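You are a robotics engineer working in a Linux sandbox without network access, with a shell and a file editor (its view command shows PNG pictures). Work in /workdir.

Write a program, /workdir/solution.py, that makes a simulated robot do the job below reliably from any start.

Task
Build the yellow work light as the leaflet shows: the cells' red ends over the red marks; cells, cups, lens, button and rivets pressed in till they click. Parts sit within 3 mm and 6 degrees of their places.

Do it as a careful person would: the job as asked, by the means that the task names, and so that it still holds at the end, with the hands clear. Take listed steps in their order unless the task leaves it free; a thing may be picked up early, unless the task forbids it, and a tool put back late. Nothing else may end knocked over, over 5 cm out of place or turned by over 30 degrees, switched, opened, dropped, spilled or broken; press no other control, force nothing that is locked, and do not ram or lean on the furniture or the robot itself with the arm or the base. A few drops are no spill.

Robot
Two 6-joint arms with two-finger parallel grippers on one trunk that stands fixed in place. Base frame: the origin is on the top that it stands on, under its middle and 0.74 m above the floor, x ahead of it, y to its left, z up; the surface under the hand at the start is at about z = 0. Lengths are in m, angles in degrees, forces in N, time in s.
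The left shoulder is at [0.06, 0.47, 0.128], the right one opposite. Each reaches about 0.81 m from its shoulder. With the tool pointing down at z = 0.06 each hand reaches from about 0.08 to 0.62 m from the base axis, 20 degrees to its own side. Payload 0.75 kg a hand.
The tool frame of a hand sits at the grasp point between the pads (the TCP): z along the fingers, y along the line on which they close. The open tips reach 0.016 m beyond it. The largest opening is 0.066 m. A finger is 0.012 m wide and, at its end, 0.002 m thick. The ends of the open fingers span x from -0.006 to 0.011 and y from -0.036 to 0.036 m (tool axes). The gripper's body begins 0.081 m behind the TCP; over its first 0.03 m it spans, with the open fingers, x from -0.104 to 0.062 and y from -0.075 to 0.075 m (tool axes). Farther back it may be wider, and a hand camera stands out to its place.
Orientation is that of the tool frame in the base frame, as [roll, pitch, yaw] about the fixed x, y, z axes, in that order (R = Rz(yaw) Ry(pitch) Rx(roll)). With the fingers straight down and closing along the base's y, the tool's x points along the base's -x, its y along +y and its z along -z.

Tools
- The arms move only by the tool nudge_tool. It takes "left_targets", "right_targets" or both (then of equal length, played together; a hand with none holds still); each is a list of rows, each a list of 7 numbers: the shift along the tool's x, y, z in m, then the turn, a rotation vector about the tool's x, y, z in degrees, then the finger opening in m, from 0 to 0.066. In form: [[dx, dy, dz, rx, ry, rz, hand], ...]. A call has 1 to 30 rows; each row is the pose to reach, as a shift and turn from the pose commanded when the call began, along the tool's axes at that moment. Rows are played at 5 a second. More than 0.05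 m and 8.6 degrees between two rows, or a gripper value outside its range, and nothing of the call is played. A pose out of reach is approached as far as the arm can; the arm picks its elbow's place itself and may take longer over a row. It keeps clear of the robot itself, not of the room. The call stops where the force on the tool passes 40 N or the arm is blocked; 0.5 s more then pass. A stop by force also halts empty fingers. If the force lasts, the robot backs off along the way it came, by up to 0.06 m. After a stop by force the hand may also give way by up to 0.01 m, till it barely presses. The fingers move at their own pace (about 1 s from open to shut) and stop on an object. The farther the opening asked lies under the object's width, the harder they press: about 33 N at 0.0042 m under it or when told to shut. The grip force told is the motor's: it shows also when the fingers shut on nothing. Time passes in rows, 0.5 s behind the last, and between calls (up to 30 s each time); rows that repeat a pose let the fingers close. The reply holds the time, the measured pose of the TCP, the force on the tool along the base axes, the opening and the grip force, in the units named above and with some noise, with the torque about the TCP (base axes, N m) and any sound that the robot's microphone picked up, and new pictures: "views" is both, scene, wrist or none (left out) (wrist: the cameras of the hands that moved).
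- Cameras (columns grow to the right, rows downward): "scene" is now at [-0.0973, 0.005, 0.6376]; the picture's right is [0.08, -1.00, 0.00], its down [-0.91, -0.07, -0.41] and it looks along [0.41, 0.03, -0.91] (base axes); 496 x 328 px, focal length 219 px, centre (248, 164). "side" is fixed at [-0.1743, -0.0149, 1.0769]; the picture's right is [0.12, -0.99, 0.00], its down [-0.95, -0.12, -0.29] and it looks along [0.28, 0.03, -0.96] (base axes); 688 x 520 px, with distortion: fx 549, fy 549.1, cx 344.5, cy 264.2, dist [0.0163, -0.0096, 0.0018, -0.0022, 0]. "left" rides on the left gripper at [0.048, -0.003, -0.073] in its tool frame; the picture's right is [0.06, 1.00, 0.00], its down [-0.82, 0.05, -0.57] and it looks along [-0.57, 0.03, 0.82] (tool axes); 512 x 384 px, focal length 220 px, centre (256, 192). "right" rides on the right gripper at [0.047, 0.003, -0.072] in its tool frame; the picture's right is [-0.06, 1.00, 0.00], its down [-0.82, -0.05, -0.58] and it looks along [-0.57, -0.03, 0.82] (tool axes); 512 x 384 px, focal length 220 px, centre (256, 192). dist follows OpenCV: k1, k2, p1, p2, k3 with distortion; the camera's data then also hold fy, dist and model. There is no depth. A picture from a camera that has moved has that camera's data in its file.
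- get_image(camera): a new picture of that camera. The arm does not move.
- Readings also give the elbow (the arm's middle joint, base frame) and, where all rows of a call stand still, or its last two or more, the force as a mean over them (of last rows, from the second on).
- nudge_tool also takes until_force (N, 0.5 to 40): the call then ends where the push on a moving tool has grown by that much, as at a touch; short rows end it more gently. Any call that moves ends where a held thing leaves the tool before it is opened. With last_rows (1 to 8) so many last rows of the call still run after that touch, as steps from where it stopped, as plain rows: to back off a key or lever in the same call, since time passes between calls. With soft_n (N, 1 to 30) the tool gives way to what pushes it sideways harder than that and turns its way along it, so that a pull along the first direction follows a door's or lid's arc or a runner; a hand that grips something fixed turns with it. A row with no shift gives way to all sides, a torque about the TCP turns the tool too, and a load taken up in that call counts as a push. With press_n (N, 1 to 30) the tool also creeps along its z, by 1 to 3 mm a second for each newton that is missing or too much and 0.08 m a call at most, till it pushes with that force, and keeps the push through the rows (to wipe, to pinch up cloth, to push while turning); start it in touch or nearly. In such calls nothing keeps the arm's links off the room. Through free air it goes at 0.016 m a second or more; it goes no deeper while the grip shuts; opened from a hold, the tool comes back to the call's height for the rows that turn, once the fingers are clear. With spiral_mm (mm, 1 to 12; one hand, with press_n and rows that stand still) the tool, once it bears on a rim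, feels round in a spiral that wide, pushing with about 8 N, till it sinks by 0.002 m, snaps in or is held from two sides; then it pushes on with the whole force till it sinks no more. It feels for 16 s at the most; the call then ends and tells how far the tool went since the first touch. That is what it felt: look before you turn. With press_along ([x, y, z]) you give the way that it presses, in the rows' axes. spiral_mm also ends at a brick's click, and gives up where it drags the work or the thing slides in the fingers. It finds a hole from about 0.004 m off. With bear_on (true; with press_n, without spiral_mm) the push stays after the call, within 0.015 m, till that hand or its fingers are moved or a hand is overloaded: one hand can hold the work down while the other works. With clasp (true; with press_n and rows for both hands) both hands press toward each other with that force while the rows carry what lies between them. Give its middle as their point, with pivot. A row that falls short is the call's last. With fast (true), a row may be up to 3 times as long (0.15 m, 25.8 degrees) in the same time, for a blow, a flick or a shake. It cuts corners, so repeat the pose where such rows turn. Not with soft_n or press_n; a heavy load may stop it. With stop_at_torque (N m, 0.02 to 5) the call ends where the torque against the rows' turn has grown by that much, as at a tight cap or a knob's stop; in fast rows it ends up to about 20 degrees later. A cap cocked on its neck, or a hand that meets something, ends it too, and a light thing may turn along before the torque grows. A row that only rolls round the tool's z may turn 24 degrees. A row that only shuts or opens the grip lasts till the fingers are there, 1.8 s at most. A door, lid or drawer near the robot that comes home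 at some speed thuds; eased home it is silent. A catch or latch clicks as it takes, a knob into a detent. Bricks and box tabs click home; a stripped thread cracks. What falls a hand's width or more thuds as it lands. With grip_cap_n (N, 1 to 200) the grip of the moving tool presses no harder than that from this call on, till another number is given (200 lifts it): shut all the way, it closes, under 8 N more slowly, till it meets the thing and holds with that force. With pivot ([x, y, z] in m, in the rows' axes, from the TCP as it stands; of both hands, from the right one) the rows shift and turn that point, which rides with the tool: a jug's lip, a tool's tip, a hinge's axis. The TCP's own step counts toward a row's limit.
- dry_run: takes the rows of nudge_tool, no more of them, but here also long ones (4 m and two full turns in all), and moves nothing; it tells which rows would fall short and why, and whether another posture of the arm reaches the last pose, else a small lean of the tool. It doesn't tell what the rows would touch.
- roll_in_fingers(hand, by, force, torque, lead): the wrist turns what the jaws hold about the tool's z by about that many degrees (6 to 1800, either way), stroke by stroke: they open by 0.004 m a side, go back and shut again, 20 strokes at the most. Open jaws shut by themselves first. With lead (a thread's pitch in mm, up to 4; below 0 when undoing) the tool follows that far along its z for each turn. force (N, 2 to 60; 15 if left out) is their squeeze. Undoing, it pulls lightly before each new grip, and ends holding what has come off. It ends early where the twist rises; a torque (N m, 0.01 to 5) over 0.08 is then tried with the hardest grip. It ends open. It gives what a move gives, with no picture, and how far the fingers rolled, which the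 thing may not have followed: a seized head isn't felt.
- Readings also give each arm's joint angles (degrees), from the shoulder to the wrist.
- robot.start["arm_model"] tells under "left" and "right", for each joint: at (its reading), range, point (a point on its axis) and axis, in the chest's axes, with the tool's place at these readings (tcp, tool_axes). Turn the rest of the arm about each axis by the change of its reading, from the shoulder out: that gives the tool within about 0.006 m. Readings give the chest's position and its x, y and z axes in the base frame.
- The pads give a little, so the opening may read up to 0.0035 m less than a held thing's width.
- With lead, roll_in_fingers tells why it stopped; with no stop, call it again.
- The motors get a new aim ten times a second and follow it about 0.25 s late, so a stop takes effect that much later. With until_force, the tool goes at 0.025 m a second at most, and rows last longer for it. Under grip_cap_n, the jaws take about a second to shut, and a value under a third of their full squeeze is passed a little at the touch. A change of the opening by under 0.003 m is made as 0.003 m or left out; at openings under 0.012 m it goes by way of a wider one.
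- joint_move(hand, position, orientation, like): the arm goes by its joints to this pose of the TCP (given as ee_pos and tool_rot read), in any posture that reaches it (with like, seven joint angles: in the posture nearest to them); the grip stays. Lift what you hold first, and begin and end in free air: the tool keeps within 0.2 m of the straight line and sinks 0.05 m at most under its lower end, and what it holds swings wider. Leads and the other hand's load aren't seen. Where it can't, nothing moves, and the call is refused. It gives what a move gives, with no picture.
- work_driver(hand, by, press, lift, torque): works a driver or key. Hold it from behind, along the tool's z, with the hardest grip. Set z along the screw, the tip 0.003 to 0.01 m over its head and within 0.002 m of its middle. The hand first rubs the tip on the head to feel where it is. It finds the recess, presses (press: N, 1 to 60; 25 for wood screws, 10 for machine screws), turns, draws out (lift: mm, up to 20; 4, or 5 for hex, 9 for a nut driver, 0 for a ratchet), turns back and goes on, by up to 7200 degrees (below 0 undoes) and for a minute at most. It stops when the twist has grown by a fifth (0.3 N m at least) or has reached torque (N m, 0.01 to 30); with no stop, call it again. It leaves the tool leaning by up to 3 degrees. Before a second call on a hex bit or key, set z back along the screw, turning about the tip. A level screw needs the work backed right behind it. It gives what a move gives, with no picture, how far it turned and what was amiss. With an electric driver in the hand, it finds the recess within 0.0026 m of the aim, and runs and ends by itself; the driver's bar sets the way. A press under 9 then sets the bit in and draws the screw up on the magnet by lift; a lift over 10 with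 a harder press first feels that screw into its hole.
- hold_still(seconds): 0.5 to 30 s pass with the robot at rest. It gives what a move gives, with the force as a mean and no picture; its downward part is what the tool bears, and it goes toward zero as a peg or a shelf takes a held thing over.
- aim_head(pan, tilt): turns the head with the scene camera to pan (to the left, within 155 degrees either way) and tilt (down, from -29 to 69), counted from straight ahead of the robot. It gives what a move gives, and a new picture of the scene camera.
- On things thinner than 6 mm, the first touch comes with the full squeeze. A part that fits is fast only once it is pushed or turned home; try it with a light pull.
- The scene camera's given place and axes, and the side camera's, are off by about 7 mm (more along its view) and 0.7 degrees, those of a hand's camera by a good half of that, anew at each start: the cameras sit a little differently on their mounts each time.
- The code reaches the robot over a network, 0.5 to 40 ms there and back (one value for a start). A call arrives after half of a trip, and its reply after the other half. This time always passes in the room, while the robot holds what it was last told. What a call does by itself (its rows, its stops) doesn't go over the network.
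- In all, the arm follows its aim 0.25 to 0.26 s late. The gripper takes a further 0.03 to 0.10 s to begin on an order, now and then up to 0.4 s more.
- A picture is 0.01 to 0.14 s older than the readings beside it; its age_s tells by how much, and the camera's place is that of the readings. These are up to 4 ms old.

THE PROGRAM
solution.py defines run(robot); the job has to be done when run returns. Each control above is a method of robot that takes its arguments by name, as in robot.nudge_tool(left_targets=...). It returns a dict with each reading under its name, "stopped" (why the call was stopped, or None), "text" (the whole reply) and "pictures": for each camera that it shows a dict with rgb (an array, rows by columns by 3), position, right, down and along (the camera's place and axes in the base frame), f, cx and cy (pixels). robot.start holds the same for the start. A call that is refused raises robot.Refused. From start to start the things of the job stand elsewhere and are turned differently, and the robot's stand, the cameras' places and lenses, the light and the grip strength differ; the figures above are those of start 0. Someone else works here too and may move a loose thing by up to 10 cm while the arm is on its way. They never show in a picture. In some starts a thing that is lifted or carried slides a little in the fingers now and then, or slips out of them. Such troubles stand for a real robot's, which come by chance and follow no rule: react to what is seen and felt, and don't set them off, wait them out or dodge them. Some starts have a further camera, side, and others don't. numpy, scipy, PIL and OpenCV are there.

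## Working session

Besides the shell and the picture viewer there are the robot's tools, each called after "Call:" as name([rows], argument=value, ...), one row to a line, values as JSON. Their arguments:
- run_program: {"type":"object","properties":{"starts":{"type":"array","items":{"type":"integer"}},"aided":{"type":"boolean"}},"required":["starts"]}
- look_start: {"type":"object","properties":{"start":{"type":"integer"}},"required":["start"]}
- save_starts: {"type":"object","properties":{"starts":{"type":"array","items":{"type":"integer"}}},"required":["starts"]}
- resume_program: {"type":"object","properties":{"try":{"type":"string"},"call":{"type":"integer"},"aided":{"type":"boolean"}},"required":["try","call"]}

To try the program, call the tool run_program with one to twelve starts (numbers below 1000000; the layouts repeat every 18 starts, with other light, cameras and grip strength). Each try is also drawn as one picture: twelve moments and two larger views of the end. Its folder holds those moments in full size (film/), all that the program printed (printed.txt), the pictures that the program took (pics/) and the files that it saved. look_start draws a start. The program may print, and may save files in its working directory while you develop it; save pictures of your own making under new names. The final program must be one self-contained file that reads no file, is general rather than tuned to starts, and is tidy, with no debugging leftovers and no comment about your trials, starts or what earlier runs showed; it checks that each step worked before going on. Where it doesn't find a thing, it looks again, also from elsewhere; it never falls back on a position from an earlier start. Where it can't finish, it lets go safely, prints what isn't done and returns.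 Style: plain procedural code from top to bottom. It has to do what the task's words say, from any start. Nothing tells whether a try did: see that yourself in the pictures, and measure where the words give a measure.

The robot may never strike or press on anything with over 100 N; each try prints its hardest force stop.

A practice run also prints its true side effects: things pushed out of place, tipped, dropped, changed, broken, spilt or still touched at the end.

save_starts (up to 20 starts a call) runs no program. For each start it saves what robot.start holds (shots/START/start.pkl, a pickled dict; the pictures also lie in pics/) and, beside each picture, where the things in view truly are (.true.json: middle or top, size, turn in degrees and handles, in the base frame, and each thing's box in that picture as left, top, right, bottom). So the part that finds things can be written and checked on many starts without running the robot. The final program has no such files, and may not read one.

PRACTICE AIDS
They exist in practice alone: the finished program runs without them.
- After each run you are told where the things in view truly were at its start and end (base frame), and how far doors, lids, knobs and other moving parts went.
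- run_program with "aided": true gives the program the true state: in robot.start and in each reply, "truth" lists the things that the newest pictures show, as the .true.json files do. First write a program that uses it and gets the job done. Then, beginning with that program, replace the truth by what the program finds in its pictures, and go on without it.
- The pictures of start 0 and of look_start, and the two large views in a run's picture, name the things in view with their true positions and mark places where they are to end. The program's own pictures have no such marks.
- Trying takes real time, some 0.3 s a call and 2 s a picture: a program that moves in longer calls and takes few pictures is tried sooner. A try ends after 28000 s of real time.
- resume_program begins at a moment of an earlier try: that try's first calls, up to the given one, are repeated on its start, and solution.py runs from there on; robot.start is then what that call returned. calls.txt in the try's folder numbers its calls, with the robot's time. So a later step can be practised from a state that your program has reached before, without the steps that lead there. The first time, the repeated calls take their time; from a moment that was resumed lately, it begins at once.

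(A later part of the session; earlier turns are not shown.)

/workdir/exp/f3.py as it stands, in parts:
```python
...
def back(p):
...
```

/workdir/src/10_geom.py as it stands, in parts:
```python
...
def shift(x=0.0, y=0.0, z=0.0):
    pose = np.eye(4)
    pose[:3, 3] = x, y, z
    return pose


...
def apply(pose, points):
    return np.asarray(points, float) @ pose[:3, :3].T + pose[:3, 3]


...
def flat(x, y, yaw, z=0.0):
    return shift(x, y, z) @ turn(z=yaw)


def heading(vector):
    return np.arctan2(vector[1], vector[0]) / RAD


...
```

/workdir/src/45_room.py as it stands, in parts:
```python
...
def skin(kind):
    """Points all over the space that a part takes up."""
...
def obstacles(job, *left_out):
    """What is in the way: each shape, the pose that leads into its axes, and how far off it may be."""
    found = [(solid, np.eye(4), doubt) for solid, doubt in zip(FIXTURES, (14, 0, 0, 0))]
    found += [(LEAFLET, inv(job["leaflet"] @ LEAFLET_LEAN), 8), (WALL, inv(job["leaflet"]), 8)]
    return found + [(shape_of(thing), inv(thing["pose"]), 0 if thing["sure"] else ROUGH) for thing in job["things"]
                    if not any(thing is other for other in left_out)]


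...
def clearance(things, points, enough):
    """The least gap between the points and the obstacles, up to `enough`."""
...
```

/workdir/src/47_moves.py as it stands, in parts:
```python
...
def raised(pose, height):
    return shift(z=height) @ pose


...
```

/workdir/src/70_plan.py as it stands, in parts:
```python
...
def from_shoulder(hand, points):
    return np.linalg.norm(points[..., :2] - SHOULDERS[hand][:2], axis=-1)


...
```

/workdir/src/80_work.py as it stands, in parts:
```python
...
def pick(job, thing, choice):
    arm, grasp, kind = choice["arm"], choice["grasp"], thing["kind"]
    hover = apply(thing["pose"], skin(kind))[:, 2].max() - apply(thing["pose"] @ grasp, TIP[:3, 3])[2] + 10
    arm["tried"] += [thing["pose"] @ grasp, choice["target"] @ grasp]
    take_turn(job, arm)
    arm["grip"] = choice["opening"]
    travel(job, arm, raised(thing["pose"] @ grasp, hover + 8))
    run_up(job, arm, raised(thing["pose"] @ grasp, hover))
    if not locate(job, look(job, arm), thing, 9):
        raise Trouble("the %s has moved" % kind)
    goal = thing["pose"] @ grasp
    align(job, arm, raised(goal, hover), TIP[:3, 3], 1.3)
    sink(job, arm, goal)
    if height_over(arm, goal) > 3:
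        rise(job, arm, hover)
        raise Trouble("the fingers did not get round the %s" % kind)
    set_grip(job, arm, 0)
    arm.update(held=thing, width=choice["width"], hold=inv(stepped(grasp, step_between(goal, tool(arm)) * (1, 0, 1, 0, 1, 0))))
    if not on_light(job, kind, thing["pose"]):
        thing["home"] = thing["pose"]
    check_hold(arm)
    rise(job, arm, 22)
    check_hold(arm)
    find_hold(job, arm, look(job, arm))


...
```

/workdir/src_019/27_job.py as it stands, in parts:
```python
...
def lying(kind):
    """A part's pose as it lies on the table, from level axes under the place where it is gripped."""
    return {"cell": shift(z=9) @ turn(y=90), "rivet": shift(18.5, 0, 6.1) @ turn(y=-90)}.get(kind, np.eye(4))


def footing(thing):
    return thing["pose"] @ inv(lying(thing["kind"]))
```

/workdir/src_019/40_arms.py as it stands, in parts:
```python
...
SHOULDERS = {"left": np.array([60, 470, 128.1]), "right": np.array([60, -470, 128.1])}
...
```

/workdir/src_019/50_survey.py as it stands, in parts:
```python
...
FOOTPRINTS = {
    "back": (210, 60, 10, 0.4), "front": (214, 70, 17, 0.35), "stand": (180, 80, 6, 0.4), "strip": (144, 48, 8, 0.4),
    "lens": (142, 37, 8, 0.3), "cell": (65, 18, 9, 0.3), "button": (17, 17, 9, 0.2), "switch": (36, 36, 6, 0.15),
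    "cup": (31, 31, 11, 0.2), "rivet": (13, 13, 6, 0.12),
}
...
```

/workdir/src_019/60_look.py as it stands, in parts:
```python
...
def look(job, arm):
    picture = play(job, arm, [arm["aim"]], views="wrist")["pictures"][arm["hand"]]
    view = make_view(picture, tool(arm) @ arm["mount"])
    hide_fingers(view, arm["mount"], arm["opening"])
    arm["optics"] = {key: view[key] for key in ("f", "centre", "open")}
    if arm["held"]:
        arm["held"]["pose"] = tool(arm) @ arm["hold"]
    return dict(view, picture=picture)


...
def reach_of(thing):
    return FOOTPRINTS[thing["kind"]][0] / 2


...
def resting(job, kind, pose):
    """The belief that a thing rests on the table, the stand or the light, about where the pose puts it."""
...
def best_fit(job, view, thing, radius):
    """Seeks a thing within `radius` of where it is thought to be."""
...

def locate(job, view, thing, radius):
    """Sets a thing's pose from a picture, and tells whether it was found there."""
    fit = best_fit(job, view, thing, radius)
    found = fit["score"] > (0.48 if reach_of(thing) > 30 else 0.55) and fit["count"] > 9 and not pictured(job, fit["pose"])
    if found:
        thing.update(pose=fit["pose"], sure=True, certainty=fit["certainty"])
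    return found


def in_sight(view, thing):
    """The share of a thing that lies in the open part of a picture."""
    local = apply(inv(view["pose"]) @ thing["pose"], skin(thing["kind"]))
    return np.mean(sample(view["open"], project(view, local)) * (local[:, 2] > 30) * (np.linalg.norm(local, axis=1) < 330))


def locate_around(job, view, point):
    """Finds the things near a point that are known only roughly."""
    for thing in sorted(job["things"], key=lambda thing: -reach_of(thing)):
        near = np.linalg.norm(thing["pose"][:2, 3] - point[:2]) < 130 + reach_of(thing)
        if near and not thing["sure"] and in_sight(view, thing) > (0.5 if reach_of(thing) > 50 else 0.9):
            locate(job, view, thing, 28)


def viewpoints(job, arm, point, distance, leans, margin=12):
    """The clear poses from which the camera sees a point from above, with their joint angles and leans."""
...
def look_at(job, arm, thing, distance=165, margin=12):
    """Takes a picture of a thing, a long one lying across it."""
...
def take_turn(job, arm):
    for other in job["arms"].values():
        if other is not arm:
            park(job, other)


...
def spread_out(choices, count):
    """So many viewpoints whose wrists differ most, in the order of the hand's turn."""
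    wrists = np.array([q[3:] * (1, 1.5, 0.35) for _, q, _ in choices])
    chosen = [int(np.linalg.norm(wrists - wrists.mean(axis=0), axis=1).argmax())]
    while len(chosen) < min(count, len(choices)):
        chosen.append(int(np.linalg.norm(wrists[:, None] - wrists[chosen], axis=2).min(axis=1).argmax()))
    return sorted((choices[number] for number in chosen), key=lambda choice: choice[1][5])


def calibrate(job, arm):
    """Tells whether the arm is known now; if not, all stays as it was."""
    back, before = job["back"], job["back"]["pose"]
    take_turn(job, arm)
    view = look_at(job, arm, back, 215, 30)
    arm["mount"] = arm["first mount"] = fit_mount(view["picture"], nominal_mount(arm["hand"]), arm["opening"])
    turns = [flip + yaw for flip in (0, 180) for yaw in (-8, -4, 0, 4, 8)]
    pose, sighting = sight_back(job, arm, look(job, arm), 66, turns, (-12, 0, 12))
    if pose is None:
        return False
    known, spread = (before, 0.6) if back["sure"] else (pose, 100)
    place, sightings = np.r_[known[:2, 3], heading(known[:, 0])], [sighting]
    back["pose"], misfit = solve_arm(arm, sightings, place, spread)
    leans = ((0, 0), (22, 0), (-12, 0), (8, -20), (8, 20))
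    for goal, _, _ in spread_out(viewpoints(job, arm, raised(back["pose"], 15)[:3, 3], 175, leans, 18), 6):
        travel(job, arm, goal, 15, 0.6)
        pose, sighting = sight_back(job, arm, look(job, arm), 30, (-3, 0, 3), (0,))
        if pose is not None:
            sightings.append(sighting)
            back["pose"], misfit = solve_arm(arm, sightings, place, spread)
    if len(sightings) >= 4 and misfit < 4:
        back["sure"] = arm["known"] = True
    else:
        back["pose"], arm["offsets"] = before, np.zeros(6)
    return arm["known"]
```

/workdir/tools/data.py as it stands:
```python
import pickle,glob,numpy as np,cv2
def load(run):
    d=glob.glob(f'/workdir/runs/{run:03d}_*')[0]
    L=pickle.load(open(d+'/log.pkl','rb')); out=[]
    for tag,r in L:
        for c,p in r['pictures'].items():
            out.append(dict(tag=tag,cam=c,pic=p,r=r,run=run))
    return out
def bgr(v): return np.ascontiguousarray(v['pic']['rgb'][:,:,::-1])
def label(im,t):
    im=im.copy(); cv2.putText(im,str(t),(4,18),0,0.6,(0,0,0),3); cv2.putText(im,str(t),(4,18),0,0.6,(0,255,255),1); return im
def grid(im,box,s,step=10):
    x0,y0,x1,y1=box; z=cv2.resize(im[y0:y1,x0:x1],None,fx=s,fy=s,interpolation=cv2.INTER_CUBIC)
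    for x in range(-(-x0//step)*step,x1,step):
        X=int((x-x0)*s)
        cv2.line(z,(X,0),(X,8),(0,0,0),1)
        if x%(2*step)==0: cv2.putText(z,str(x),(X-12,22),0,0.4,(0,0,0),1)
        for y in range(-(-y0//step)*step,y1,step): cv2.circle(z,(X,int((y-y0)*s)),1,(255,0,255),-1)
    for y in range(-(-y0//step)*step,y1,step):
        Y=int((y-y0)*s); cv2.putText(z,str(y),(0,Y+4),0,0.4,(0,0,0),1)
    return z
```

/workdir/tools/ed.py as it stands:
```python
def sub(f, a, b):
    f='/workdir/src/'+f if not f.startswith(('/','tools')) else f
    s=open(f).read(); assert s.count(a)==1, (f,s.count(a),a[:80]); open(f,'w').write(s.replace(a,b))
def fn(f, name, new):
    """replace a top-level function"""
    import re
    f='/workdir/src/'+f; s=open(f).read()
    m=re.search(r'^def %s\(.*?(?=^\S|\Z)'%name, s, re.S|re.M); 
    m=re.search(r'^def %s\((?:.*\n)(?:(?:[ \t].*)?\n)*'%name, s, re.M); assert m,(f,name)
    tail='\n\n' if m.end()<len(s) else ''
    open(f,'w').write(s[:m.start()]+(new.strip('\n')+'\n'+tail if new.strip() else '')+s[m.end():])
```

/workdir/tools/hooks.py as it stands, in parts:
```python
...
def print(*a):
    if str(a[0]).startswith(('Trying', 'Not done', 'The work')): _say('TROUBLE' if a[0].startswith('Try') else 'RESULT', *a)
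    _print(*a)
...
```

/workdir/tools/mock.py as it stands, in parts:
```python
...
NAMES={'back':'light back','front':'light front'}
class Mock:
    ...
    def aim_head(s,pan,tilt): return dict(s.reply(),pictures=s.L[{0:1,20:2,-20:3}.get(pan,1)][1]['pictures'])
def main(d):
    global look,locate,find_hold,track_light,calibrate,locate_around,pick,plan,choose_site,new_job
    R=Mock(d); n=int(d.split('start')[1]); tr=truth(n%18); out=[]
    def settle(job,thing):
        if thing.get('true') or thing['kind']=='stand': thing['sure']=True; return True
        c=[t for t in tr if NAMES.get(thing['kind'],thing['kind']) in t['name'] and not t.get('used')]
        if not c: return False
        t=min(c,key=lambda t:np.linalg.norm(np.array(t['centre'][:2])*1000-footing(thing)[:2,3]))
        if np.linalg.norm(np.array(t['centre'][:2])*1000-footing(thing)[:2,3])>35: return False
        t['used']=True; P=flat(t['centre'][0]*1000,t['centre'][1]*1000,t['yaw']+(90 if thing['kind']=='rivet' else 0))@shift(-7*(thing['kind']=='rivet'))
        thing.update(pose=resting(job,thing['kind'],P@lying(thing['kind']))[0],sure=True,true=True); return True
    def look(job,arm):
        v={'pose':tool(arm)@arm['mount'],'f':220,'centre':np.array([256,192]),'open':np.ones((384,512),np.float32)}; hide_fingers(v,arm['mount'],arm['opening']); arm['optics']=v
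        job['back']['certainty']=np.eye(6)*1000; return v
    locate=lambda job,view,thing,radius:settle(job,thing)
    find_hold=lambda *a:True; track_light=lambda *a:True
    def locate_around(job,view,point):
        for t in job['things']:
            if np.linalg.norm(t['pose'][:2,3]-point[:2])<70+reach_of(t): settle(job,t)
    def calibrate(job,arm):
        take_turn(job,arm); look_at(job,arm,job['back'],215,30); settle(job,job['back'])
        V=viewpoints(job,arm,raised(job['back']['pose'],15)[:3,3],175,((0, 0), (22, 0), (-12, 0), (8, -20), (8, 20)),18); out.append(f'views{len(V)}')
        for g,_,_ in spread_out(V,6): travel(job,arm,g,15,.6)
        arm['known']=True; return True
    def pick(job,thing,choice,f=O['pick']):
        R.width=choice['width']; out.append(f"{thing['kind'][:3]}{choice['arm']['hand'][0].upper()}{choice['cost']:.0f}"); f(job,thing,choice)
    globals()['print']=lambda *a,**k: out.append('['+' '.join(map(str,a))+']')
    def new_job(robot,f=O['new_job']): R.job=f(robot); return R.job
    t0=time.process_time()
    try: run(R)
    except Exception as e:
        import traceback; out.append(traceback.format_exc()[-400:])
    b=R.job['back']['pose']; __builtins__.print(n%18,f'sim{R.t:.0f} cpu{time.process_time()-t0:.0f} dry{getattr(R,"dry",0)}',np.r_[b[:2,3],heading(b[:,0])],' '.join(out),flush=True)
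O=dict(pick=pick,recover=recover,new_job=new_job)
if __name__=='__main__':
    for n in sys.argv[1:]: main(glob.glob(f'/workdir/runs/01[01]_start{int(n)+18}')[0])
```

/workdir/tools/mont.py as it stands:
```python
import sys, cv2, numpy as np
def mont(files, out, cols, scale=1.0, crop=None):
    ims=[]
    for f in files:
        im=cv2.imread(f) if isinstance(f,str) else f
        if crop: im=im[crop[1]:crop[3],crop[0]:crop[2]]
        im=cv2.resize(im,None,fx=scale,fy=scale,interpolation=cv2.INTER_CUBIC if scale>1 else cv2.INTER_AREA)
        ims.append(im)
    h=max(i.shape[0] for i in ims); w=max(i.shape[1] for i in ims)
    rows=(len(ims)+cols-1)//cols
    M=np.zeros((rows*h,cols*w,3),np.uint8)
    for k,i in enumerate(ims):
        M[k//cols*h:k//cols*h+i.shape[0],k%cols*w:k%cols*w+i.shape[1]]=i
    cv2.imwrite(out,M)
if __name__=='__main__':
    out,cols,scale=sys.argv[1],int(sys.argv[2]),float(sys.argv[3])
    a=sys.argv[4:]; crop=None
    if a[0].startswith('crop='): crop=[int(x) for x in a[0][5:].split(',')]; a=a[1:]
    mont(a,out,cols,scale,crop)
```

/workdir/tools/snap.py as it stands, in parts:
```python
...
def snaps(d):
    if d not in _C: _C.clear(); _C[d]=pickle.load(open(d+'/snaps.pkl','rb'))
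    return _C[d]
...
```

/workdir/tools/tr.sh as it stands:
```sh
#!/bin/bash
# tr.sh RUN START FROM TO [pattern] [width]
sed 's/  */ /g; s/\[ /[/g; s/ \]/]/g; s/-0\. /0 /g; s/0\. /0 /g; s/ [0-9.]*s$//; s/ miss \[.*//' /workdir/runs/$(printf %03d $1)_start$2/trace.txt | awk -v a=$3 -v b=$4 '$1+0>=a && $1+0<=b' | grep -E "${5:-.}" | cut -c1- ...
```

```bash
cd /workdir; rm -rf src_021; cp -r src src_021; python3 - <<'E'
exec(open('/workdir/tools/ed.py').read())
sub('60_look.py','return dict(view, picture=picture)','return dict(view, picture=picture, hand=arm["hand"])')
sub('60_look.py','thing.update(pose=fit["pose"], sure=True, certainty=fit["certainty"])','thing.update(pose=fit["pose"], sure=True, certainty=fit["certainty"], seer=view["hand"])')
fn('60_look.py','locate_around','''def seen_by(job, thing, hand):
    """Whether this hand measured the thing. The two arms agree at the light, but not far from it."""
    return thing is job["back"] or thing["sure"] and thing["seer"] == hand


def locate_around(job, view, point):
    """Finds the things near a point that this hand has not measured yet."""
    for thing in sorted(job["things"], key=lambda thing: -reach_of(thing)):
        near = np.linalg.norm(thing["pose"][:2, 3] - point[:2]) < 130 + reach_of(thing)
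        if near and not seen_by(job, thing, view["hand"]) and in_sight(view, thing) > (0.5 if reach_of(thing) > 50 else 0.9):
            locate(job, view, thing, 28)
''')
sub('80_work.py','''    take_turn(job, arm)
    arm["grip"] = choice["opening"]
''','''    take_turn(job, arm)
    if not seen_by(job, thing, arm["hand"]):
        locate_around(job, look_at(job, arm, thing), thing["pose"][:3, 3])
    arm["grip"] = choice["opening"]
''')
E
grep -n "twin" src/60_look.py; grep -c "has moved" runs/021_*/trace.txt; for s in 90 87 60 61 62 63 68 70; do grep -B4 -A3 "has moved" runs/021_start$s/trace.txt | grep -E "fit|TROUB|plan" | sed 's/  */ /g' | cut -c1-130 | head -12 | sed "s/^/$s /"; done 2>&1 | grep -v "^62 .*cup" | head -70
```

```text
79:    for twin in things_of(job, kind):
80:        if twin is not thing and twin["sure"] and (radius > 28 or not thing["sure"]):
81:            hide(view, apply(twin["pose"], skin(kind)))
runs/021_start59/trace.txt:0
runs/021_start60/trace.txt:3
runs/021_start61/trace.txt:1
runs/021_start62/trace.txt:9
runs/021_start63/trace.txt:1
runs/021_start64/trace.txt:0
runs/021_start65/trace.txt:0
runs/021_start68/trace.txt:2
runs/021_start70/trace.txt:1
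runs/021_start87/trace.txt:1
runs/021_start89/trace.txt:0
runs/021_start90/trace.txt:1
90  71 155 fit cell r28 s0.92 n78 step [-0.2 4.2 -8.2 -1.7 0. 0. ] at [ 78.5 139.2 0.2 151.7] 0.2s
90  71 155 plan cell cost 3.1 left open 29 tool [ 81.5 137.6 19.2 -180. 0. 151.7] -> [178.6 -55.9 23. 180. 0. 14.9] 0.2s
90  74 163 fit cell r9 s0.02 n2 step [ 0.2 3.3 6.5 0.5 -0. -0. ] at [ 71.2 139.4 -0. 151.2] 0.0s
90  74 163 TROUBLE Trying again: the cell has moved
90  78 170 fit cell r28 s0.23 n21 step [ 0.2 20.5 23.4 0.5 -0. -0. ] at [ 48.2 132.3 -0. 151.1] 0.1s
90  78 170 fit stand r28 s0.58 n52 step [ -9. -6.5 -0. -0. 0. -179.8] at [247.3 244.9 -0. -89.8] 0.1s
87  31 80 fit rivet r28 s0.91 n40 step [-0. -0.3 0.1 -0.1 0. 0. ] at [146. 38.1 0.2 13.1] 0.3s
87  31 80 plan rivet cost 1.9 left open 23.2 tool [142.6 37.3 18. 180. 0. 13.1] -> [128.2 -23. 17.8 180. 0. 60. ] 0.0s
87  34 86 fit rivet r9 s0.01 n1 step [-0.2 -1.9 9.3 -0.5 -0. -0. ] at [137.3 34.3 0. 12.6] 0.0s
87  34 86 TROUBLE Trying again: the rivet has moved
87  38 94 fit rivet r28 s0.00 n0 step [ -0.2 -0.7 0.5 164.9 -0. 0. ] at [182.2 40.9 0. 178. ] 0.3s
87  40 97 fit rivet r50 s0.19 n6 step [ -0.1 27.2 76.9 148.2 -0. 0. ] at [100.4 45.4 0.1 161.3] 0.5s
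60  76 168 fit stand r28 s0.68 n71 step [ 0.6 -11.6 -0.7 -0.8 -0.1 178.6] at [339.1 244.9 -0.7 -85.4] 0.1s
60  76 168 plan cell cost 2.6 left open 29 tool [256.4 433.3 19.3 180. 0.1 167.3] -> [298.8 20.2 23. 180. 0. 165.3] 0.2s
60  79 176 fit cell r9 s0.01 n1 step [ 0.3 -1.8 2.5 0.2 -0.1 0. ] at [251. 436.4 -0. 167.2] 0.0s
60  79 176 TROUBLE Trying again: the cell has moved
60  83 184 fit cell r28 s0.03 n2 step [ 0.3 -21. 26.8 8. -0.1 0. ] at [231.4 460.4 0. 159.3] 0.1s
60  85 187 fit cell r50 s0.21 n14 step [ 0.3 -37.3 31. -14.6 -0.1 -0. ] at [ 230.9 477.3 0. -178.1] 0.1s
60 432 784 fit rivet r28 s0.95 n36 step [ 0.9 -0.2 -0.4 -1. 0. 0. ] at [336.3 311. 6.6 121.2] 0.3s
60 432 784 plan rivet cost 15.4 left open 23.2 tool [ 337.8 308.6 26.5 -180. 30. -58.8] -> [ 349.4 39.1 59.1 -179.7 -59.7 -149.6] 0.3
60 436 796 fit rivet r9 s0.51 n33 step [-0. 0.1 0.4 -0.1 0. -0. ] at [336.4 310.5 6.5 121.1] 0.0s
60 436 796 TROUBLE Trying again: the rivet has moved
60 440 806 fit rivet r28 s0.94 n35 step [ 0.3 -0. -0.2 -0.4 -0. -0. ] at [336.2 311.1 6.8 120.8] 0.3s
60 440 806 plan rivet cost 17.9 left open 23.2 tool [337.6 308.7 26.8 180. 30. -59.2] -> [ 349.4 39.1 59.1 -179.7 -59.7 -149.6] 0.4s
61  99 203 fit rivet r28 s0.40 n16 step [ -0.2 6.5 30.7 177.8 0. 0. ] at [218.4 405.8 -0.2 177.8] 0.2s
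61  99 203 plan switch cost 2.9 left open 27 tool [213.7 508.8 25. 179.9 -0. 169.3] -> [ 280.7 24.1 46.9 179.9 0.1 -168.4] 0.1s
61 102 209 fit switch r9 s0.01 n2 step [ 4.5 4.7 -0. -0. 0.1 -1. ] at [206.5 514.8 -0. 78.3] 0.0s
61 102 209 TROUBLE Trying again: the switch has moved
61 106 214 fit switch r28 s0.01 n2 step [ 14. 15. -0.1 0.1 0.1 119.9] at [ 198.1 526. 0. -160.8] 0.3s
61 106 214 fit rivet r28 s0.41 n17 step [ -0.3 6.4 30.5 178.1 0. -0. ] at [218.6 405.8 -0.3 178.1] 0.2s
63 106 215 fit switch r28 s0.94 n95 step [-0.1 0.4 -0.4 0. -0. 0.1] at [ 20.8 124.3 -0.4 158.3] 0.2s
63 106 215 plan switch cost 5.2 right open 27 tool [ 21.2 124.2 26.5 180. 20. -21.7] -> [ 196.2 -162.8 48.5 -179.9 19.9 96.4] 0.1s
63 111 230 fit switch r9 s0.01 n1 step [ 3.3 10.9 0.4 -0. -0. -0.3] at [ 13.7 115.4 0. 158. ] 0.0s
63 111 230 TROUBLE Trying again: the switch has moved
63 117 244 fit switch r28 s0.01 n2 step [ 4.4 -4.1 0.4 -0. 0. 163.6] at [ 18.3 129.8 -0. -38.2] 0.2s
63 119 247 fit switch r50 s0.09 n7 step [-46.9 32.4 0.4 -0. -0. 75.8] at [ 52.4 76.9 0.1 -125.9] 0.4s
68 189 372 fit cup r28 s0.92 n34 step [-8.6 10.6 0.5 0.1 -0.1 -0. ] at [ 266.8 -309.2 0.5 -0. ] 0.0s
68 189 372 plan cup cost 0.6 right open 41 tool [ 213.3 -346.7 24. -180. 0. -135. ] -> [308.2 17.2 50.8 179.9 0. 164.9] 0.3s
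68 192 378 fit cup r9 s0.00 n0 step [-6. 6.4 -0.5 -0. 0. -0. ] at [ 204.9 -342.8 -0. -0. ] 0.0s
68 192 378 TROUBLE Trying again: the cup has moved
68 196 384 fit cup r28 s0.00 n0 step [ 7.4 -1.4 -0.5 -0. 0. -0. ] at [ 218.3 -350.6 0. -0. ] 0.0s
68 198 386 fit cup r50 s0.20 n4 step [43.4 32.7 -0.5 -0. 0. -0. ] at [ 254.3 -316.5 0. -0. ] 0.0s
68 447 795 fit rivet r28 s0.77 n27 step [ 6.1 -21.5 26.7 -95.3 0. -0. ] at [191.6 234.3 6.1 -95.3] 0.3s
68 447 795 plan rivet cost 16.9 left open 23.2 tool [191.8 237.1 26. 180. 30. 84.7] -> [ 342.9 41.8 58.8 -179.8 -59.9 -120.6] 0.4s
68 450 802 fit rivet r9 s0.44 n28 step [-0.1 -0.4 1.7 1.7 0. 0. ] at [190.8 236. 6. -93.6] 0.0s
68 450 802 TROUBLE Trying again: the rivet has moved
68 454 808 fit rivet r28 s0.80 n28 step [-0.2 -0.1 -0. 0.6 -0. 0. ] at [191.2 234.3 6. -94.7] 0.3s
70  33 81 fit rivet r28 s0.95 n35 step [-0. -0.2 0.2 0.3 -0. 0. ] at [313.8 -26.1 0.1 -81.1] 0.3s
70  33 81 plan rivet cost 2.1 left open 23.2 tool [ 314.3 -29.6 17.9 -180. -0. 98.9] -> [110. 156.5 17.8 180. 0. 90. ] 0.0s
70  36 89 fit rivet r9 s0.03 n1 step [-0. 1.6 -7.1 -0.8 -0. -0. ] at [316.7 -32.9 0. -81.9] 0.0s
70  36 89 TROUBLE Trying again: the rivet has moved
70  40 97 fit rivet r28 s0.25 n9 step [ -0. 27.1 -34.6 15.6 -0. -0. ] at [341.1 -57.5 0.1 -65.5] 0.3s
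70  40 97 fit lens r28 s0.98 n113 step [ 4.3 -8.9 -0. -0.2 0.2 0.4] at [448. 6.4 -0. 78.4] 0.1s
```

```bash
cd /workdir; python3 - <<'E'
exec(open('/workdir/tools/ed.py').read())
sub('60_look.py','''def locate(job, view, thing, radius):
    """Sets a thing's pose from a picture, and tells whether it was found there."""
    fit = best_fit(job, view, thing, radius)
    found = fit["score"] > (0.48 if reach_of(thing) > 30 else 0.55) and''','''def locate(job, view, thing, radius, least=None):
    """Sets a thing's pose from a picture, and tells whether it was found there."""
    fit = best_fit(job, view, thing, radius)
    found = fit["score"] > (least or (0.48 if reach_of(thing) > 30 else 0.55)) and''')
sub('80_work.py','if not locate(job, look(job, arm), thing, 9):','if not locate(job, look(job, arm), thing, 9, 0.4):')
s=open('tools/mock.py').read()
s=s.replace("locate=lambda job,view,thing,radius:settle(job,thing)","locate=lambda job,view,thing,radius,least=None:settle(job,thing)")
s=s.replace("    def settle(job,thing):\n","    def settle(job,thing):\n        thing['seer']=getattr(R,'hand','left')\n")
s=s.replace("    def look(job,arm):\n","    def look(job,arm):\n        R.hand=arm['hand']\n")
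s=s.replace("def main(d):\n    global look,","def main(d,seed=None):\n    global take_stock,glimpse,look,")
s=s.replace("    t0=time.process_time()\n","""    def stock(job,view,f=O['take_stock']):
        if getattr(R,'stocked',0): return
        R.stocked=1; f(job,view); rng=np.random.default_rng(seed); keep=[t for t in job['things'] if t['kind']=='stand']
        base=[]
        for t in tr:
            k=[k for k in FOOTPRINTS if NAMES.get(k,k) in t['name'] and k!='stand' and not (k=='switch' and 'board' not in t['name'])]
            if k: base.append({'kind':k[0],'sure':True,'pose':flat(t['centre'][0]*1000,t['centre'][1]*1000,t['yaw']+90*(k[0]=='rivet'))@shift(-7*(k[0]=='rivet'))@lying(k[0]),'t':t})
        job['things']=keep+base; job['back']=[b for b in base if b['kind']=='back'][0]
        for s_ in keep: s_['sure']=True
        for b in base:
            b['pose']=resting(job,b['kind'],b['pose'])[0]; p0=footing(b); was=clearance(obstacles(job,b),apply(b['pose'],skin(b['kind']))+(0,0,1),8)
            for _ in range(60):
                P=flat(*(p0[:2,3]+rng.uniform(-25,25,2)),rng.uniform(-180,180) if b['kind']!='back' else heading(p0[:,0])+rng.uniform(-30,30)+180*rng.integers(2))
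                pts=apply(P@lying(b['kind']),skin(b['kind']))+(0,0,1)
                if min(from_shoulder(h,P[:3,3]) for h in SHOULDERS)>125 and clearance(obstacles(job,b),pts,8)>=8: b['pose']=P@lying(b['kind']); break
        for b in base:
            c=footing(b)@shift(7*(b['kind']=='rivet')); t=b.pop('t'); t['centre']=list(c[:3,3]/1000); t['yaw']=heading(c[:,0])-90*(b['kind']=='rivet'); b['sure']=False
    take_stock=stock if seed is not None else O['take_stock']; glimpse=(lambda job,kind,otherwise:otherwise) if seed is not None else O['glimpse']
    t0=time.process_time()
""")
s=s.replace("O=dict(pick=pick,","O=dict(take_stock=take_stock,glimpse=glimpse,pick=pick,")
s=s.replace("""    for n in sys.argv[1:]: main(glob.glob(f'/workdir/runs/01[01]_start{int(n)+18}')[0])""","""    for n in sys.argv[1:]: main(glob.glob(f'/workdir/runs/01[01]_start{int(n)%18+18}')[0],int(n) if int(n)>=18 else None)""")
s=s.replace("__builtins__.print(n%18,","left=[(t['kind'],footing(t)[:2,3],round(heading(footing(t)[:,0]))) for t in R.job['things'] if t.get('troubles')]; __builtins__.print(seed,left,n%18,")
open('tools/mock.py','w').write(s)
E
(OMP_NUM_THREADS=1 timeout 3000 python3 tools/mock.py $(seq 18 2 70) > /tmp/m1.txt 2>&1 &); (OMP_NUM_THREADS=1 timeout 3000 python3 tools/mock.py $(seq 19 2 71) > /tmp/m2.txt 2>&1 &) ; sleep 400; cat /tmp/m1.txt /tmp/m2.txt | cut -c1-400
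```

```text
18 [] 0 sim789 cpu30 dry38 [ 238.  -36. -165.] views36 bacR1 views37 celL3 celL4 swiL3 strR1 cupR0 cupR0 cupR1 cupR1 froR1 lenL5 butL5 rivL2 rivL12 rivL18 rivL11 rivL2 rivR10 [The work light is built.]
20 [] 2 sim872 cpu92 dry33 [238. -36.  15.] views55 strL8 bacL2 views52 celL3 celL4 swiL2 strR1 cupL1 cupR1 cupR1 cupL2 froR1 lenL6 butL4 rivL3 rivR12 rivL3 rivR15 rivL11 rivL11 [The work light is built.]
22 [] 4 sim803 cpu22 dry159 [ 226.  -24. -150.] views54 bacL1 views50 celL3 celL4 swiL3 strR1 cupR0 cupR1 cupL1 cupR1 froR1 lenL6 butL4 rivL14 rivL13 rivR13 rivL3 rivL14 [The work light is built.]
24 [] 6 sim778 cpu26 dry42 [238.  36. -15.] views37 bacR1 views52 celL4 celL3 swiL2 strR1 cupR1 cupR1 cupL1 cupR1 froR2 lenR8 butL4 rivL8 rivL13 rivL11 rivL12 rivL11 [The work light is built.]
26 [] 8 sim763 cpu20 dry116 [ 238.  -36. -165.] views43 rivR2 bacR2 views37 celL3 celL4 swiR3 strR1 cupR0 cupR0 cupR1 cupL4 froR1 lenR6 butL5 rivL12 rivR12 rivL11 rivR17 [The work light is built.]
28 [] 10 sim834 cpu28 dry46 [ 238.  -36. -165.] views41 celR2 bacR2 views37 celR5 celL4 swiL3 strR1 cupR0 cupR0 cupR1 cupR1 froR2 lenL5 butL5 rivL11 rivR11 rivR11 rivR2 rivR11 [The work light is built.]
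30 [] 12 sim879 cpu69 dry13 [238. -36.  15.] views56 strL2 bacL3 views52 celL3 celL4 swiL3 strL1 cupR1 cupL1 cupL1 cupR2 froR2 lenL6 butL4 rivL3 rivR13 rivL2 rivR14 rivL11 rivL10 [The work light is built.]
32 [] 14 sim777 cpu24 dry119 [238.  36. 165.] views51 bacL1 views37 celL24 celL3 celL4 swiR3 strR2 cupR1 cupR1 cupR1 cupR1 froR1 lenR6 butL5 rivL15 rivL17 rivL11 rivL2 rivL11 [The work light is built.]
34 [] 16 sim769 cpu24 dry0 [238.  36. 165.] views46 bacL1 views37 celL6 celL4 swiL3 strR1 cupR1 cupR1 cupR1 cupR1 froR1 lenL5 butL5 rivL16 rivL18 rivL11 rivR2 rivR11 [The work light is built.]
36 [] 0 sim792 cpu23 dry30 [ 238.  -36. -165.] views42 celR2 bacR1 views37 celR3 celL3 swiL2 strR1 cupR0 cupR1 cupR1 cupR1 froR2 lenL6 butL5 rivL5 rivL13 rivL17 rivL11 rivL17 [The work light is built.]
38 [] 2 sim757 cpu18 dry54 [238.  36. -15.] views50 cupL2 bacL1 views37 celL4 celL3 swiL2 strR1 cupL1 cupL1 cupR1 cupR1 froR1 lenL6 butL4 rivL13 rivL15 rivL12 rivL11 [The work light is built.]
19 [] 1 sim877 cpu43 dry13 [ 274. -156. -150.] views56 bacR2 views3 celL2 celR3 celL2 celR3 swiR5 strR1 cupR0 cupR0 cupR1 cupR1 froR1 lenL2 lenR5 butR6 rivL11 rivL26 rivR13 rivL11 rivL13 [The work light is built.]
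21 [] 3 sim820 cpu24 dry0 [268. 148. -21.] views55 views7 celL3 celL3 swiL2 strL5 cupL3 cupL1 cupL2 cupL0 froR2 froL1 lenR2 lenL6 butL4 rivL16 rivL15 rivL11 rivL10 [The work light is built.]
23 [] 5 sim887 cpu36 dry42 [238.  36. 165.] views50 strL2 bacL1 views37 celL3 celL4 swiL3 strL1 cupR1 cupR1 cupR1 cupR2 froR1 lenR7 butL5 rivL2 rivL15 rivL8 rivR14 rivL11 rivL4 rivL11 [The work light is built.]
25 [] 7 sim872 cpu36 dry149 [ 250.  -24. -165.] views55 cupL2 bacL2 views48 celL3 celR4 swiL3 strR1 cupL1 cupR1 cupL1 cupL1 froR1 lenL6 butL5 rivL20 rivL11 rivL3 rivR15 rivL3 rivL12 rivL14 [The work light is built.]
27 [] 9 sim750 cpu34 dry32 [ 192. -105.   74.] views56 views18 celL7 celL5 swiL3 strR4 cupR2 cupR1 cupR1 cupR0 froR7 lenL6 butR4 rivR12 rivR11 rivR11 rivL16 rivL11 rivL11 [The work light is built.]
29 [] 11 sim917 cpu44 dry26 [238.  36. 165.] views43 cupR2 rivR4 bacR2 views52 celL3 celL3 swiL3 strR1 cupR1 cupR1 cupL1 cupR1 froR1 lenL5 butR5 rivL3 rivR13 rivL3 rivR12 rivR3 rivL12 rivL11 [The work light is built.]
31 [] 13 sim814 cpu26 dry60 [238.  36. -15.] views53 lenL2 bacL2 views37 celL4 celL4 swiL2 strR2 cupR1 cupL1 cupR4 cupR1 froR2 lenR6 butL4 rivL13 rivL11 rivL12 rivL5 rivL11 [The work light is built.]
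33 [] 15 sim850 cpu88 dry134 [226. -24.  30.] views41 cupR2 bacR1 views40 celL4 celL4 swiL6 strR1 cupR1 cupR1 cupR1 cupR0 froR1 lenR6 butL5 rivL11 rivR13 rivL21 rivR11 rivL1 rivL11 rivL11 [The work light is built.]
35 [] 17 sim818 cpu22 dry141 [ 226.  -24. -150.] views45 bacR2 views40 celL6 celL3 celL5 swiL3 strR1 cupR0 cupR0 cupL1 cupR1 froR1 lenL5 butL6 rivL11 rivL14 rivR2 rivL12 rivR15 [The work light is built.]
37 [] 1 sim906 cpu35 dry5 [ 298. -156. -165.] views57 bacR2 views2 celL2 celR3 celL3 celR4 swiR7 strR1 cupR0 cupR0 cupR1 cupR1 froR2 lenL2 lenR5 butR6 rivL17 rivL26 rivR13 rivL11 rivL16 [The work light is built.]
```

```bash
cd /workdir; for f in $(grep -lE "left the tool" runs/0*/trace.txt); do echo "== $f: $(grep RESULT $f | cut -c1-80)"; grep -E "left the tool|STEP|plan |inspect|DONE" $f | grep -B2 -A4 "TEXT.*left the tool" | sed 's/  */ /g' | cut -c1-120; done | head -90
```

```text
== runs/016_start23/trace.txt: 
418 743 inspect lens True
418 743 plan lens cost 7.9 left open 47 tool [ 400.1 20.2 17.3 -179.8 0.1 53.4] -> [ 248.2 -11.2 65.1 -179.8 0. -150. ] 
432 767 TEXT stopped in row 7 (left hand): the held thing left the tool; the commanded pose is now the measured one
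432 767 TROUBLE Trying again: stopped in row 7 (left hand): the held thing left the tool; the commanded pose is now the 
435 772 STEP 9 lens
439 778 inspect lens True
439 778 plan lens cost 7.9 left open 47 tool [ 396.5 29.2 17. -180. 0.2 52.1] -> [ 248.2 -11.2 65.1 -179.8 0. -150. ] 0.
== runs/016_start32/trace.txt: 198   392 RESULT Not done: switch, strip, cup, cup, cup, cup, front, lens, butto
142 276 inspect switch True
142 276 plan switch cost 1.0 right open 27 tool [ 431.7 -68.9 23.2 -179.9 -0. -84.7] -> [162. 59.7 45. 179.9 0.1 -14.9] 
156 298 TEXT stopped in row 14 (right hand): the held thing left the tool; the commanded pose is now the measured one
156 298 TROUBLE Trying again: stopped in row 14 (right hand): the held thing left the tool; the commanded pose is now th
159 302 STEP 2 switch
167 318 inspect switch False
167 318 STEP 2 switch
== runs/018_start44/trace.txt: 651  1160 RESULT The work light is built.
 52 106 plan back cost 1.5 right open 66 tool [ 326. -69.5 20. -180. 0. -102.3] -> [234.6 -36.9 20. 180. 0. 15. ] 0.0s
 63 130 plan back cost 2.2 right open 66 tool [ 324. 11.5 19.7 -179.6 0.1 -102.1] -> [ 241.4 -35.1 20. -180. 0. -165. ] 
 78 154 TEXT stopped in row 1 (right hand): the held thing left the tool; the commanded pose is now the measured one
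 92 183 plan back cost 3.5 right open 66 tool [321.3 2.3 19.4 179.6 -0.1 77.4] -> [234.6 -36.9 20. 180. 0. 15. ] 0.1s
139 278 STEP 0 cell
142 286 inspect cell True
142 286 plan cell cost 3.3 left open 29 tool [ 406.1 186.2 18.9 -180. 0. -106.9] -> [ 299.3 -33.4 23. -180. 0. -167.2] 0
== runs/018_start48/trace.txt: 379   695 RESULT Not done: cell, switch, strip, cup, cup, cup, cup, front, lens,
 30 70 inspect strip True
 30 70 plan strip cost 2.4 left open 59 tool [331.5 -23. 16.9 180. -0. 86. ] -> [128.2 157. 18. 180. 0. 60. ] 0.0s
 40 88 TEXT stopped in row 5 (left hand): the held thing left the tool; the commanded pose is now the measured one
 40 88 TROUBLE Trying again: stopped in row 5 (left hand): the held thing left the tool; the commanded pose is now the m
 47 98 inspect strip True
 49 102 inspect strip True
 49 102 plan strip cost 3.0 left open 59 tool [ 331.8 -17.1 17.3 -180. -0. -97. ] -> [133. 158.2 18. 180. 0. 150. ] 0.1s
== runs/018_start53/trace.txt: 770  1373 RESULT The work light is built.
 27 64 inspect cup True
 27 64 plan back cost 1.5 right open 66 tool [291.9 -48.6 20. 180. 0. -95.5] -> [223. -25.8 20. 180. 0. 30. ] 0.0s
 42 91 TEXT stopped in row 13 (right hand): the held thing left the tool; the commanded pose is now the measured one
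 42 91 TROUBLE Trying again: stopped in row 13 (right hand): the held thing left the tool; the commanded pose is now the
 49 101 plan back cost 1.6 right open 66 tool [257.4 -34. 20.2 180. -0.2 163.1] -> [ 229. -22.3 20. -180. 0. -150. ] 0.0
 94 185 STEP 0 cell
 97 193 inspect cell True
--
172 341 inspect cell True
172 341 plan cell cost 13.2 left open 29 tool [ 76.3 322.3 22.9 167.3 19.6 -143.8] -> [273.8 15.2 26.7 167.3 19.5 26.3] 
184 363 TEXT stopped in row 3 (left hand): the held thing left the tool; the commanded pose is now the measured one
184 363 TROUBLE Trying again: stopped in row 3 (left hand): the held thing left the tool; the commanded pose is now the 
187 366 STEP 0 cell
191 373 inspect cell True
191 373 plan cell cost 18.1 left open 29 tool [ 60.4 326.3 18.8 -180. -20. 41.6] -> [ 280.3 15.7 22.5 -180. -20. -149.4]
```

```bash
cd /workdir; tools/tr.sh 16 32 150 200 "" 200 | head -30; python3 - <<'E'
import pickle
S=pickle.load(open('/workdir/runs/016_start32/snaps.pkl','rb'))
for c,h,st,pic,tr in S:
    if 140<c<200 and tr:
        T=tr['things'] if isinstance(tr,dict) else tr
        print(c,[(t['centre'],t['yaw'],t['tilt']) for t in T if 'switch' in t['name']])
E
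cat tools/snap.py | tail -22
```

```text
150 289 sink -0.5,-0.5,18.4/4 -0.6,-0.6,12.8/5 -0.4,-0.3,7.7/5 -1.3,-0.5,-0.1/3
151 291 grip 14.7 33.2
153 292 hold True step [-0.4 0 0.7 -0.1 0 0.] open 14.7
155 294 reset right [-2 -43 -5 7 -2 -5]
156 298 TEXT stopped in row 14 (right hand): the held thing left the tool; the commanded pose is now the measured one
156 298 TROUBLE Trying again: stopped in row 14 (right hand): the held thing left the tool; the commanded pose is now the measured one
159 302 STEP 2 switch
161 304 reset right [0 -34 -20 -9 5 -4]
165 315 fit switch r28 s0.19 n35 step [5.5 -17.2 0.5 1.8 0.7 6.2] at [154.3 76.2 52.6 170.1]
165 315 fit strip r28 s0.85 n95 step [3.4 2.6 0.1 0 0.1 179.4] at [70.3 -85.8 0.1 -174.6]
165 315 fit switch r28 s0.19 n35 step [5.5 -17.2 0.5 1.8 0.7 6.2] at [154.3 76.2 52.6 170.1]
167 318 fit switch r28 s0.25 n35 step [4.4 -18. 1.2 0.3 0.5 7.3] at [155.6 76.8 53.3 171.2]
167 318 fit switch r28 s0.25 n35 step [4.4 -18. 1.2 0.3 0.5 7.3] at [155.6 76.8 53.3 171.2]
167 318 inspect switch False
167 318 STEP 2 switch
169 324 stock leaf [502.8 3.4 0.] back(237,40) front(432,-371) stand(226,285) strip(70,-86) lens(335,-147) button(283,163) cup(192,-112) cup(275,-317) cup(218,-361) cup(273,-234) rivet(198,242) rivet(
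171 329 fit switch r28 s0.11 n16 step [-9.7 -5.3 0 0 0 -7.] at [58.8 115.1 0 -7.]
171 329 fit switch r28 s0.11 n16 step [-9.7 -5.3 0 0 0 -7.] at [58.8 115.1 0 -7.]
173 332 fit switch r28 s0.12 n15 step [-1.2 0 0 0 0 82.3] at [67.3 120.3 0 82.3]
173 332 fit switch r28 s0.12 n15 step [-1.2 0 0 0 0 82.3] at [67.3 120.3 0 82.3]
173 332 inspect switch False
173 332 STEP 2 switch
175 338 stock leaf [502.8 3.4 0.] back(237,40) front(432,-371) stand(226,285) strip(70,-86) lens(335,-147) button(283,163) cup(192,-112) cup(275,-317) cup(218,-361) cup(273,-234) rivet(198,242) rivet(
177 343 fit switch r28 s0.13 n20 step [18.7 4.3 0 0 0 79.8] at [111.3 92.6 0 79.8]
177 343 fit switch r28 s0.13 n20 step [18.7 4.3 0 0 0 79.8] at [111.3 92.6 0 79.8]
179 346 fit switch r28 s0.15 n17 step [18.8 5.2 0 0 0 75.2] at [111.4 93.5 0 75.2]
179 346 fit switch r28 s0.15 n17 step [18.8 5.2 0 0 0 75.2] at [111.4 93.5 0 75.2]
179 346 inspect switch False
179 346 STEP 2 switch
181 351 stock leaf [502.8 3.4 0.] back(237,40) front(432,-371) stand(226,285) strip(70,-86) lens(335,-147) button(283,163) cup(192,-112) cup(275,-317) cup(218,-361) cup(273,-234) rivet(198,242) rivet(
142 [([0.434, -0.072, 0.012], -84.0, 0)]
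145 [([0.434, -0.072, 0.012], -84.0, 0)]
153 [([0.431, -0.075, 0.021], -85.0, 2)]
165 [([0.172, 0.045, 0.01], -124.0, 110)]
167 [([0.172, 0.045, 0.01], -124.0, 110)]
171 [([0.172, 0.045, 0.01], -124.0, 110)]
173 [([0.172, 0.045, 0.01], -124.0, 110)]
177 [([0.172, 0.045, 0.01], -124.0, 110)]
179 [([0.172, 0.045, 0.01], -124.0, 110)]
183 [([0.172, 0.045, 0.01], -124.0, 110)]
185 [([0.172, 0.045, 0.01], -124.0, 110)]
189 [([0.172, 0.045, 0.01], -124.0, 110)]
191 [([0.172, 0.045, 0.01], -124.0, 110)]
195 [([0.172, 0.045, 0.01], -124.0, 110)]
197 [([0.172, 0.045, 0.01], -124.0, 110)]
    if b and 'solids' in b:
        n=min(i for i,x in enumerate(b['solids']) if x[2]=='green'); b['solids']=SOLIDS['back']+b['solids'][n:]; b['shape']=shape(b['solids'],2.5)
def snap(d,call):
    S=snaps(d); k=[i for i,s in enumerate(S) if s[0]>=call][0]; n,h,st,pic,tr=S[k]; job=pickle.loads(st); arm=job['arms'][h]; renew(job)
    F=sorted((f for f in glob.glob(f'{d}/pics/*.png') if f.endswith(('left.png','right.png')) and not os.path.basename(f).startswith('000')),key=lambda f:int(os.path.basename(f).split('_')[0]))
    pic=dict(pic,rgb=cv2.imread(F[k])[:,:,::-1]); view=make_view(pic,tool(arm)@arm['mount']); hide_fingers(view,arm['mount'],arm['opening']); view['picture']=pic; view['call']=n; view['truth']=tr
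    return job,arm,view
def overlay(view,items,s=2,box=None,txt=''):
    """items: (solid,pose,others,colour)"""
    im=cv2.resize(np.ascontiguousarray(view['picture']['rgb'][:,:,::-1]),None,fx=s,fy=s,interpolation=cv2.INTER_CUBIC)
    for solid,pose,others,col in items:
        L=outline(view,solid,pose,others)
        for p in project(view,apply(inv(view['pose'])@pose,L['edges'][:,:3])): cv2.circle(im,tuple(int(v) for v in (p+.5)*s*16-8),16,col,-1,cv2.LINE_AA,4)
    if box is not None: im=im[int(box[1]*s):int(box[3]*s),int(box[0]*s):int(box[2]*s)]
    return label(im,f"{view['call']} {txt}")
def show(job,arm,view,s=2,box=None,txt=''):
    return overlay(view,[(shape_of(t),t['pose'],neighbours(job,t),(0,0,255) if t is arm['held'] else (0,255,0) if t['sure'] else (255,0,255)) for t in job['things'] if np.linalg.norm(t['pose'][:3,3]-view['pose'][:3,3])<330],s,box,txt)
if __name__=='__main__':
    d=rundir(int(sys.argv[1]),int(sys.argv[2])); s=float(sys.argv[3]); ims=[]
    for c in sys.argv[4:]:
        job,arm,view=snap(d,int(c)); ims.append(show(job,arm,view,s,(0,0,512,int(os.environ.get('H',300)))))
    mont(ims,'/workdir/v/a.png',max(1,int(1600/512/s)))
```

```bash
cd /workdir; H=330 python3 tools/snap.py 16 32 1.5 165 167; cat /tmp/m1.txt /tmp/m2.txt | grep -v "views[1-9][0-9] .*views[1-9][0-9] .*is built" | cut -c1-500; cat /tmp/m1.txt /tmp/m2.txt | wc -l
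```

```text
19 [] 1 sim877 cpu43 dry13 [ 274. -156. -150.] views56 bacR2 views3 celL2 celR3 celL2 celR3 swiR5 strR1 cupR0 cupR0 cupR1 cupR1 froR1 lenL2 lenR5 butR6 rivL11 rivL26 rivR13 rivL11 rivL13 [The work light is built.]
21 [] 3 sim820 cpu24 dry0 [268. 148. -21.] views55 views7 celL3 celL3 swiL2 strL5 cupL3 cupL1 cupL2 cupL0 froR2 froL1 lenR2 lenL6 butL4 rivL16 rivL15 rivL11 rivL10 [The work light is built.]
37 [] 1 sim906 cpu35 dry5 [ 298. -156. -165.] views57 bacR2 views2 celL2 celR3 celL3 celR4 swiR7 strR1 cupR0 cupR0 cupR1 cupR1 froR2 lenL2 lenR5 butR6 rivL17 rivL26 rivR13 rivL11 rivL16 [The work light is built.]
39 [] 3 sim845 cpu23 dry0 [244. 162. -24.] views55 views4 celL4 celL3 swiL3 strR2 strL1 cupL2 cupL1 cupL1 cupL0 froR2 froL1 lenR2 lenL6 butL4 rivL15 rivL11 rivL11 rivL3 rivL11 [The work light is built.]
23
```

View /workdir/v/a.png

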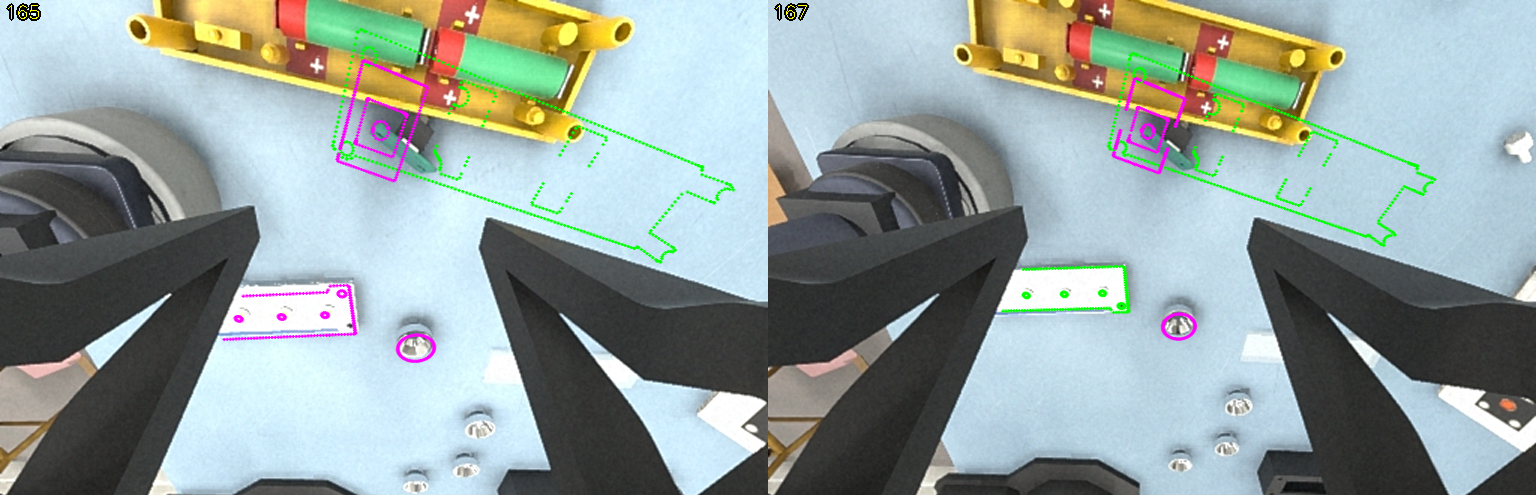

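```bash
cd /workdir; python3 - <<'E'
exec(open('/workdir/tools/ed.py').read())
sub('60_look.py','''    leans = ((0, 0), (22, 0), (-12, 0), (8, -20), (8, 20))
    for goal, _, _ in spread_out(viewpoints(job, arm, raised(back["pose"], 15)[:3, 3], 175, leans, 18), 6):
''','''    choices = []
    for leans in (((0, 0), (22, 0), (-12, 0), (8, -20), (8, 20)), ((35, 0), (-25, 0), (25, -22), (25, 22), (0, -32), (0, 32))):
        choices += viewpoints(job, arm, raised(back["pose"], 15)[:3, 3], 175, leans, 18) if len(choices) < 15 else []
    for goal, _, _ in spread_out(choices, 6):
''')
sub('60_look.py','''    wrists = np.array([q[3:] * (1, 1.5, 0.35) for _, q, _ in choices])
''','''    if not choices:
        return []
    wrists = np.array([q[3:] * (1, 1.5, 0.35) for _, q, _ in choices])
''')
E
tools/mk.sh; sleep 240; cat /tmp/m1.txt /tmp/m2.txt | grep -v "views[1-9][0-9] .*views[1-9][0-9] .*is built" | cut -c1-700; cat /tmp/m1.txt /tmp/m2.txt | grep -c Trying;  cat /tmp/m1.txt /tmp/m2.txt | wc -l
```

```text
2056 solution.py
19 [] 1 sim877 cpu43 dry13 [ 274. -156. -150.] views56 bacR2 views3 celL2 celR3 celL2 celR3 swiR5 strR1 cupR0 cupR0 cupR1 cupR1 froR1 lenL2 lenR5 butR6 rivL11 rivL26 rivR13 rivL11 rivL13 [The work light is built.]
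21 [] 3 sim820 cpu24 dry0 [268. 148. -21.] views55 views7 celL3 celL3 swiL2 strL5 cupL3 cupL1 cupL2 cupL0 froR2 froL1 lenR2 lenL6 butL4 rivL16 rivL15 rivL11 rivL10 [The work light is built.]
37 [] 1 sim906 cpu35 dry5 [ 298. -156. -165.] views57 bacR2 views2 celL2 celR3 celL3 celR4 swiR7 strR1 cupR0 cupR0 cupR1 cupR1 froR2 lenL2 lenR5 butR6 rivL17 rivL26 rivR13 rivL11 rivL16 [The work light is built.]
39 [] 3 sim845 cpu23 dry0 [244. 162. -24.] views55 views4 celL4 celL3 swiL3 strR2 strL1 cupL2 cupL1 cupL1 cupL0 froR2 froL1 lenR2 lenL6 butL4 rivL15 rivL11 rivL11 rivL3 rivL11 [The work light is built.]
0
38
```

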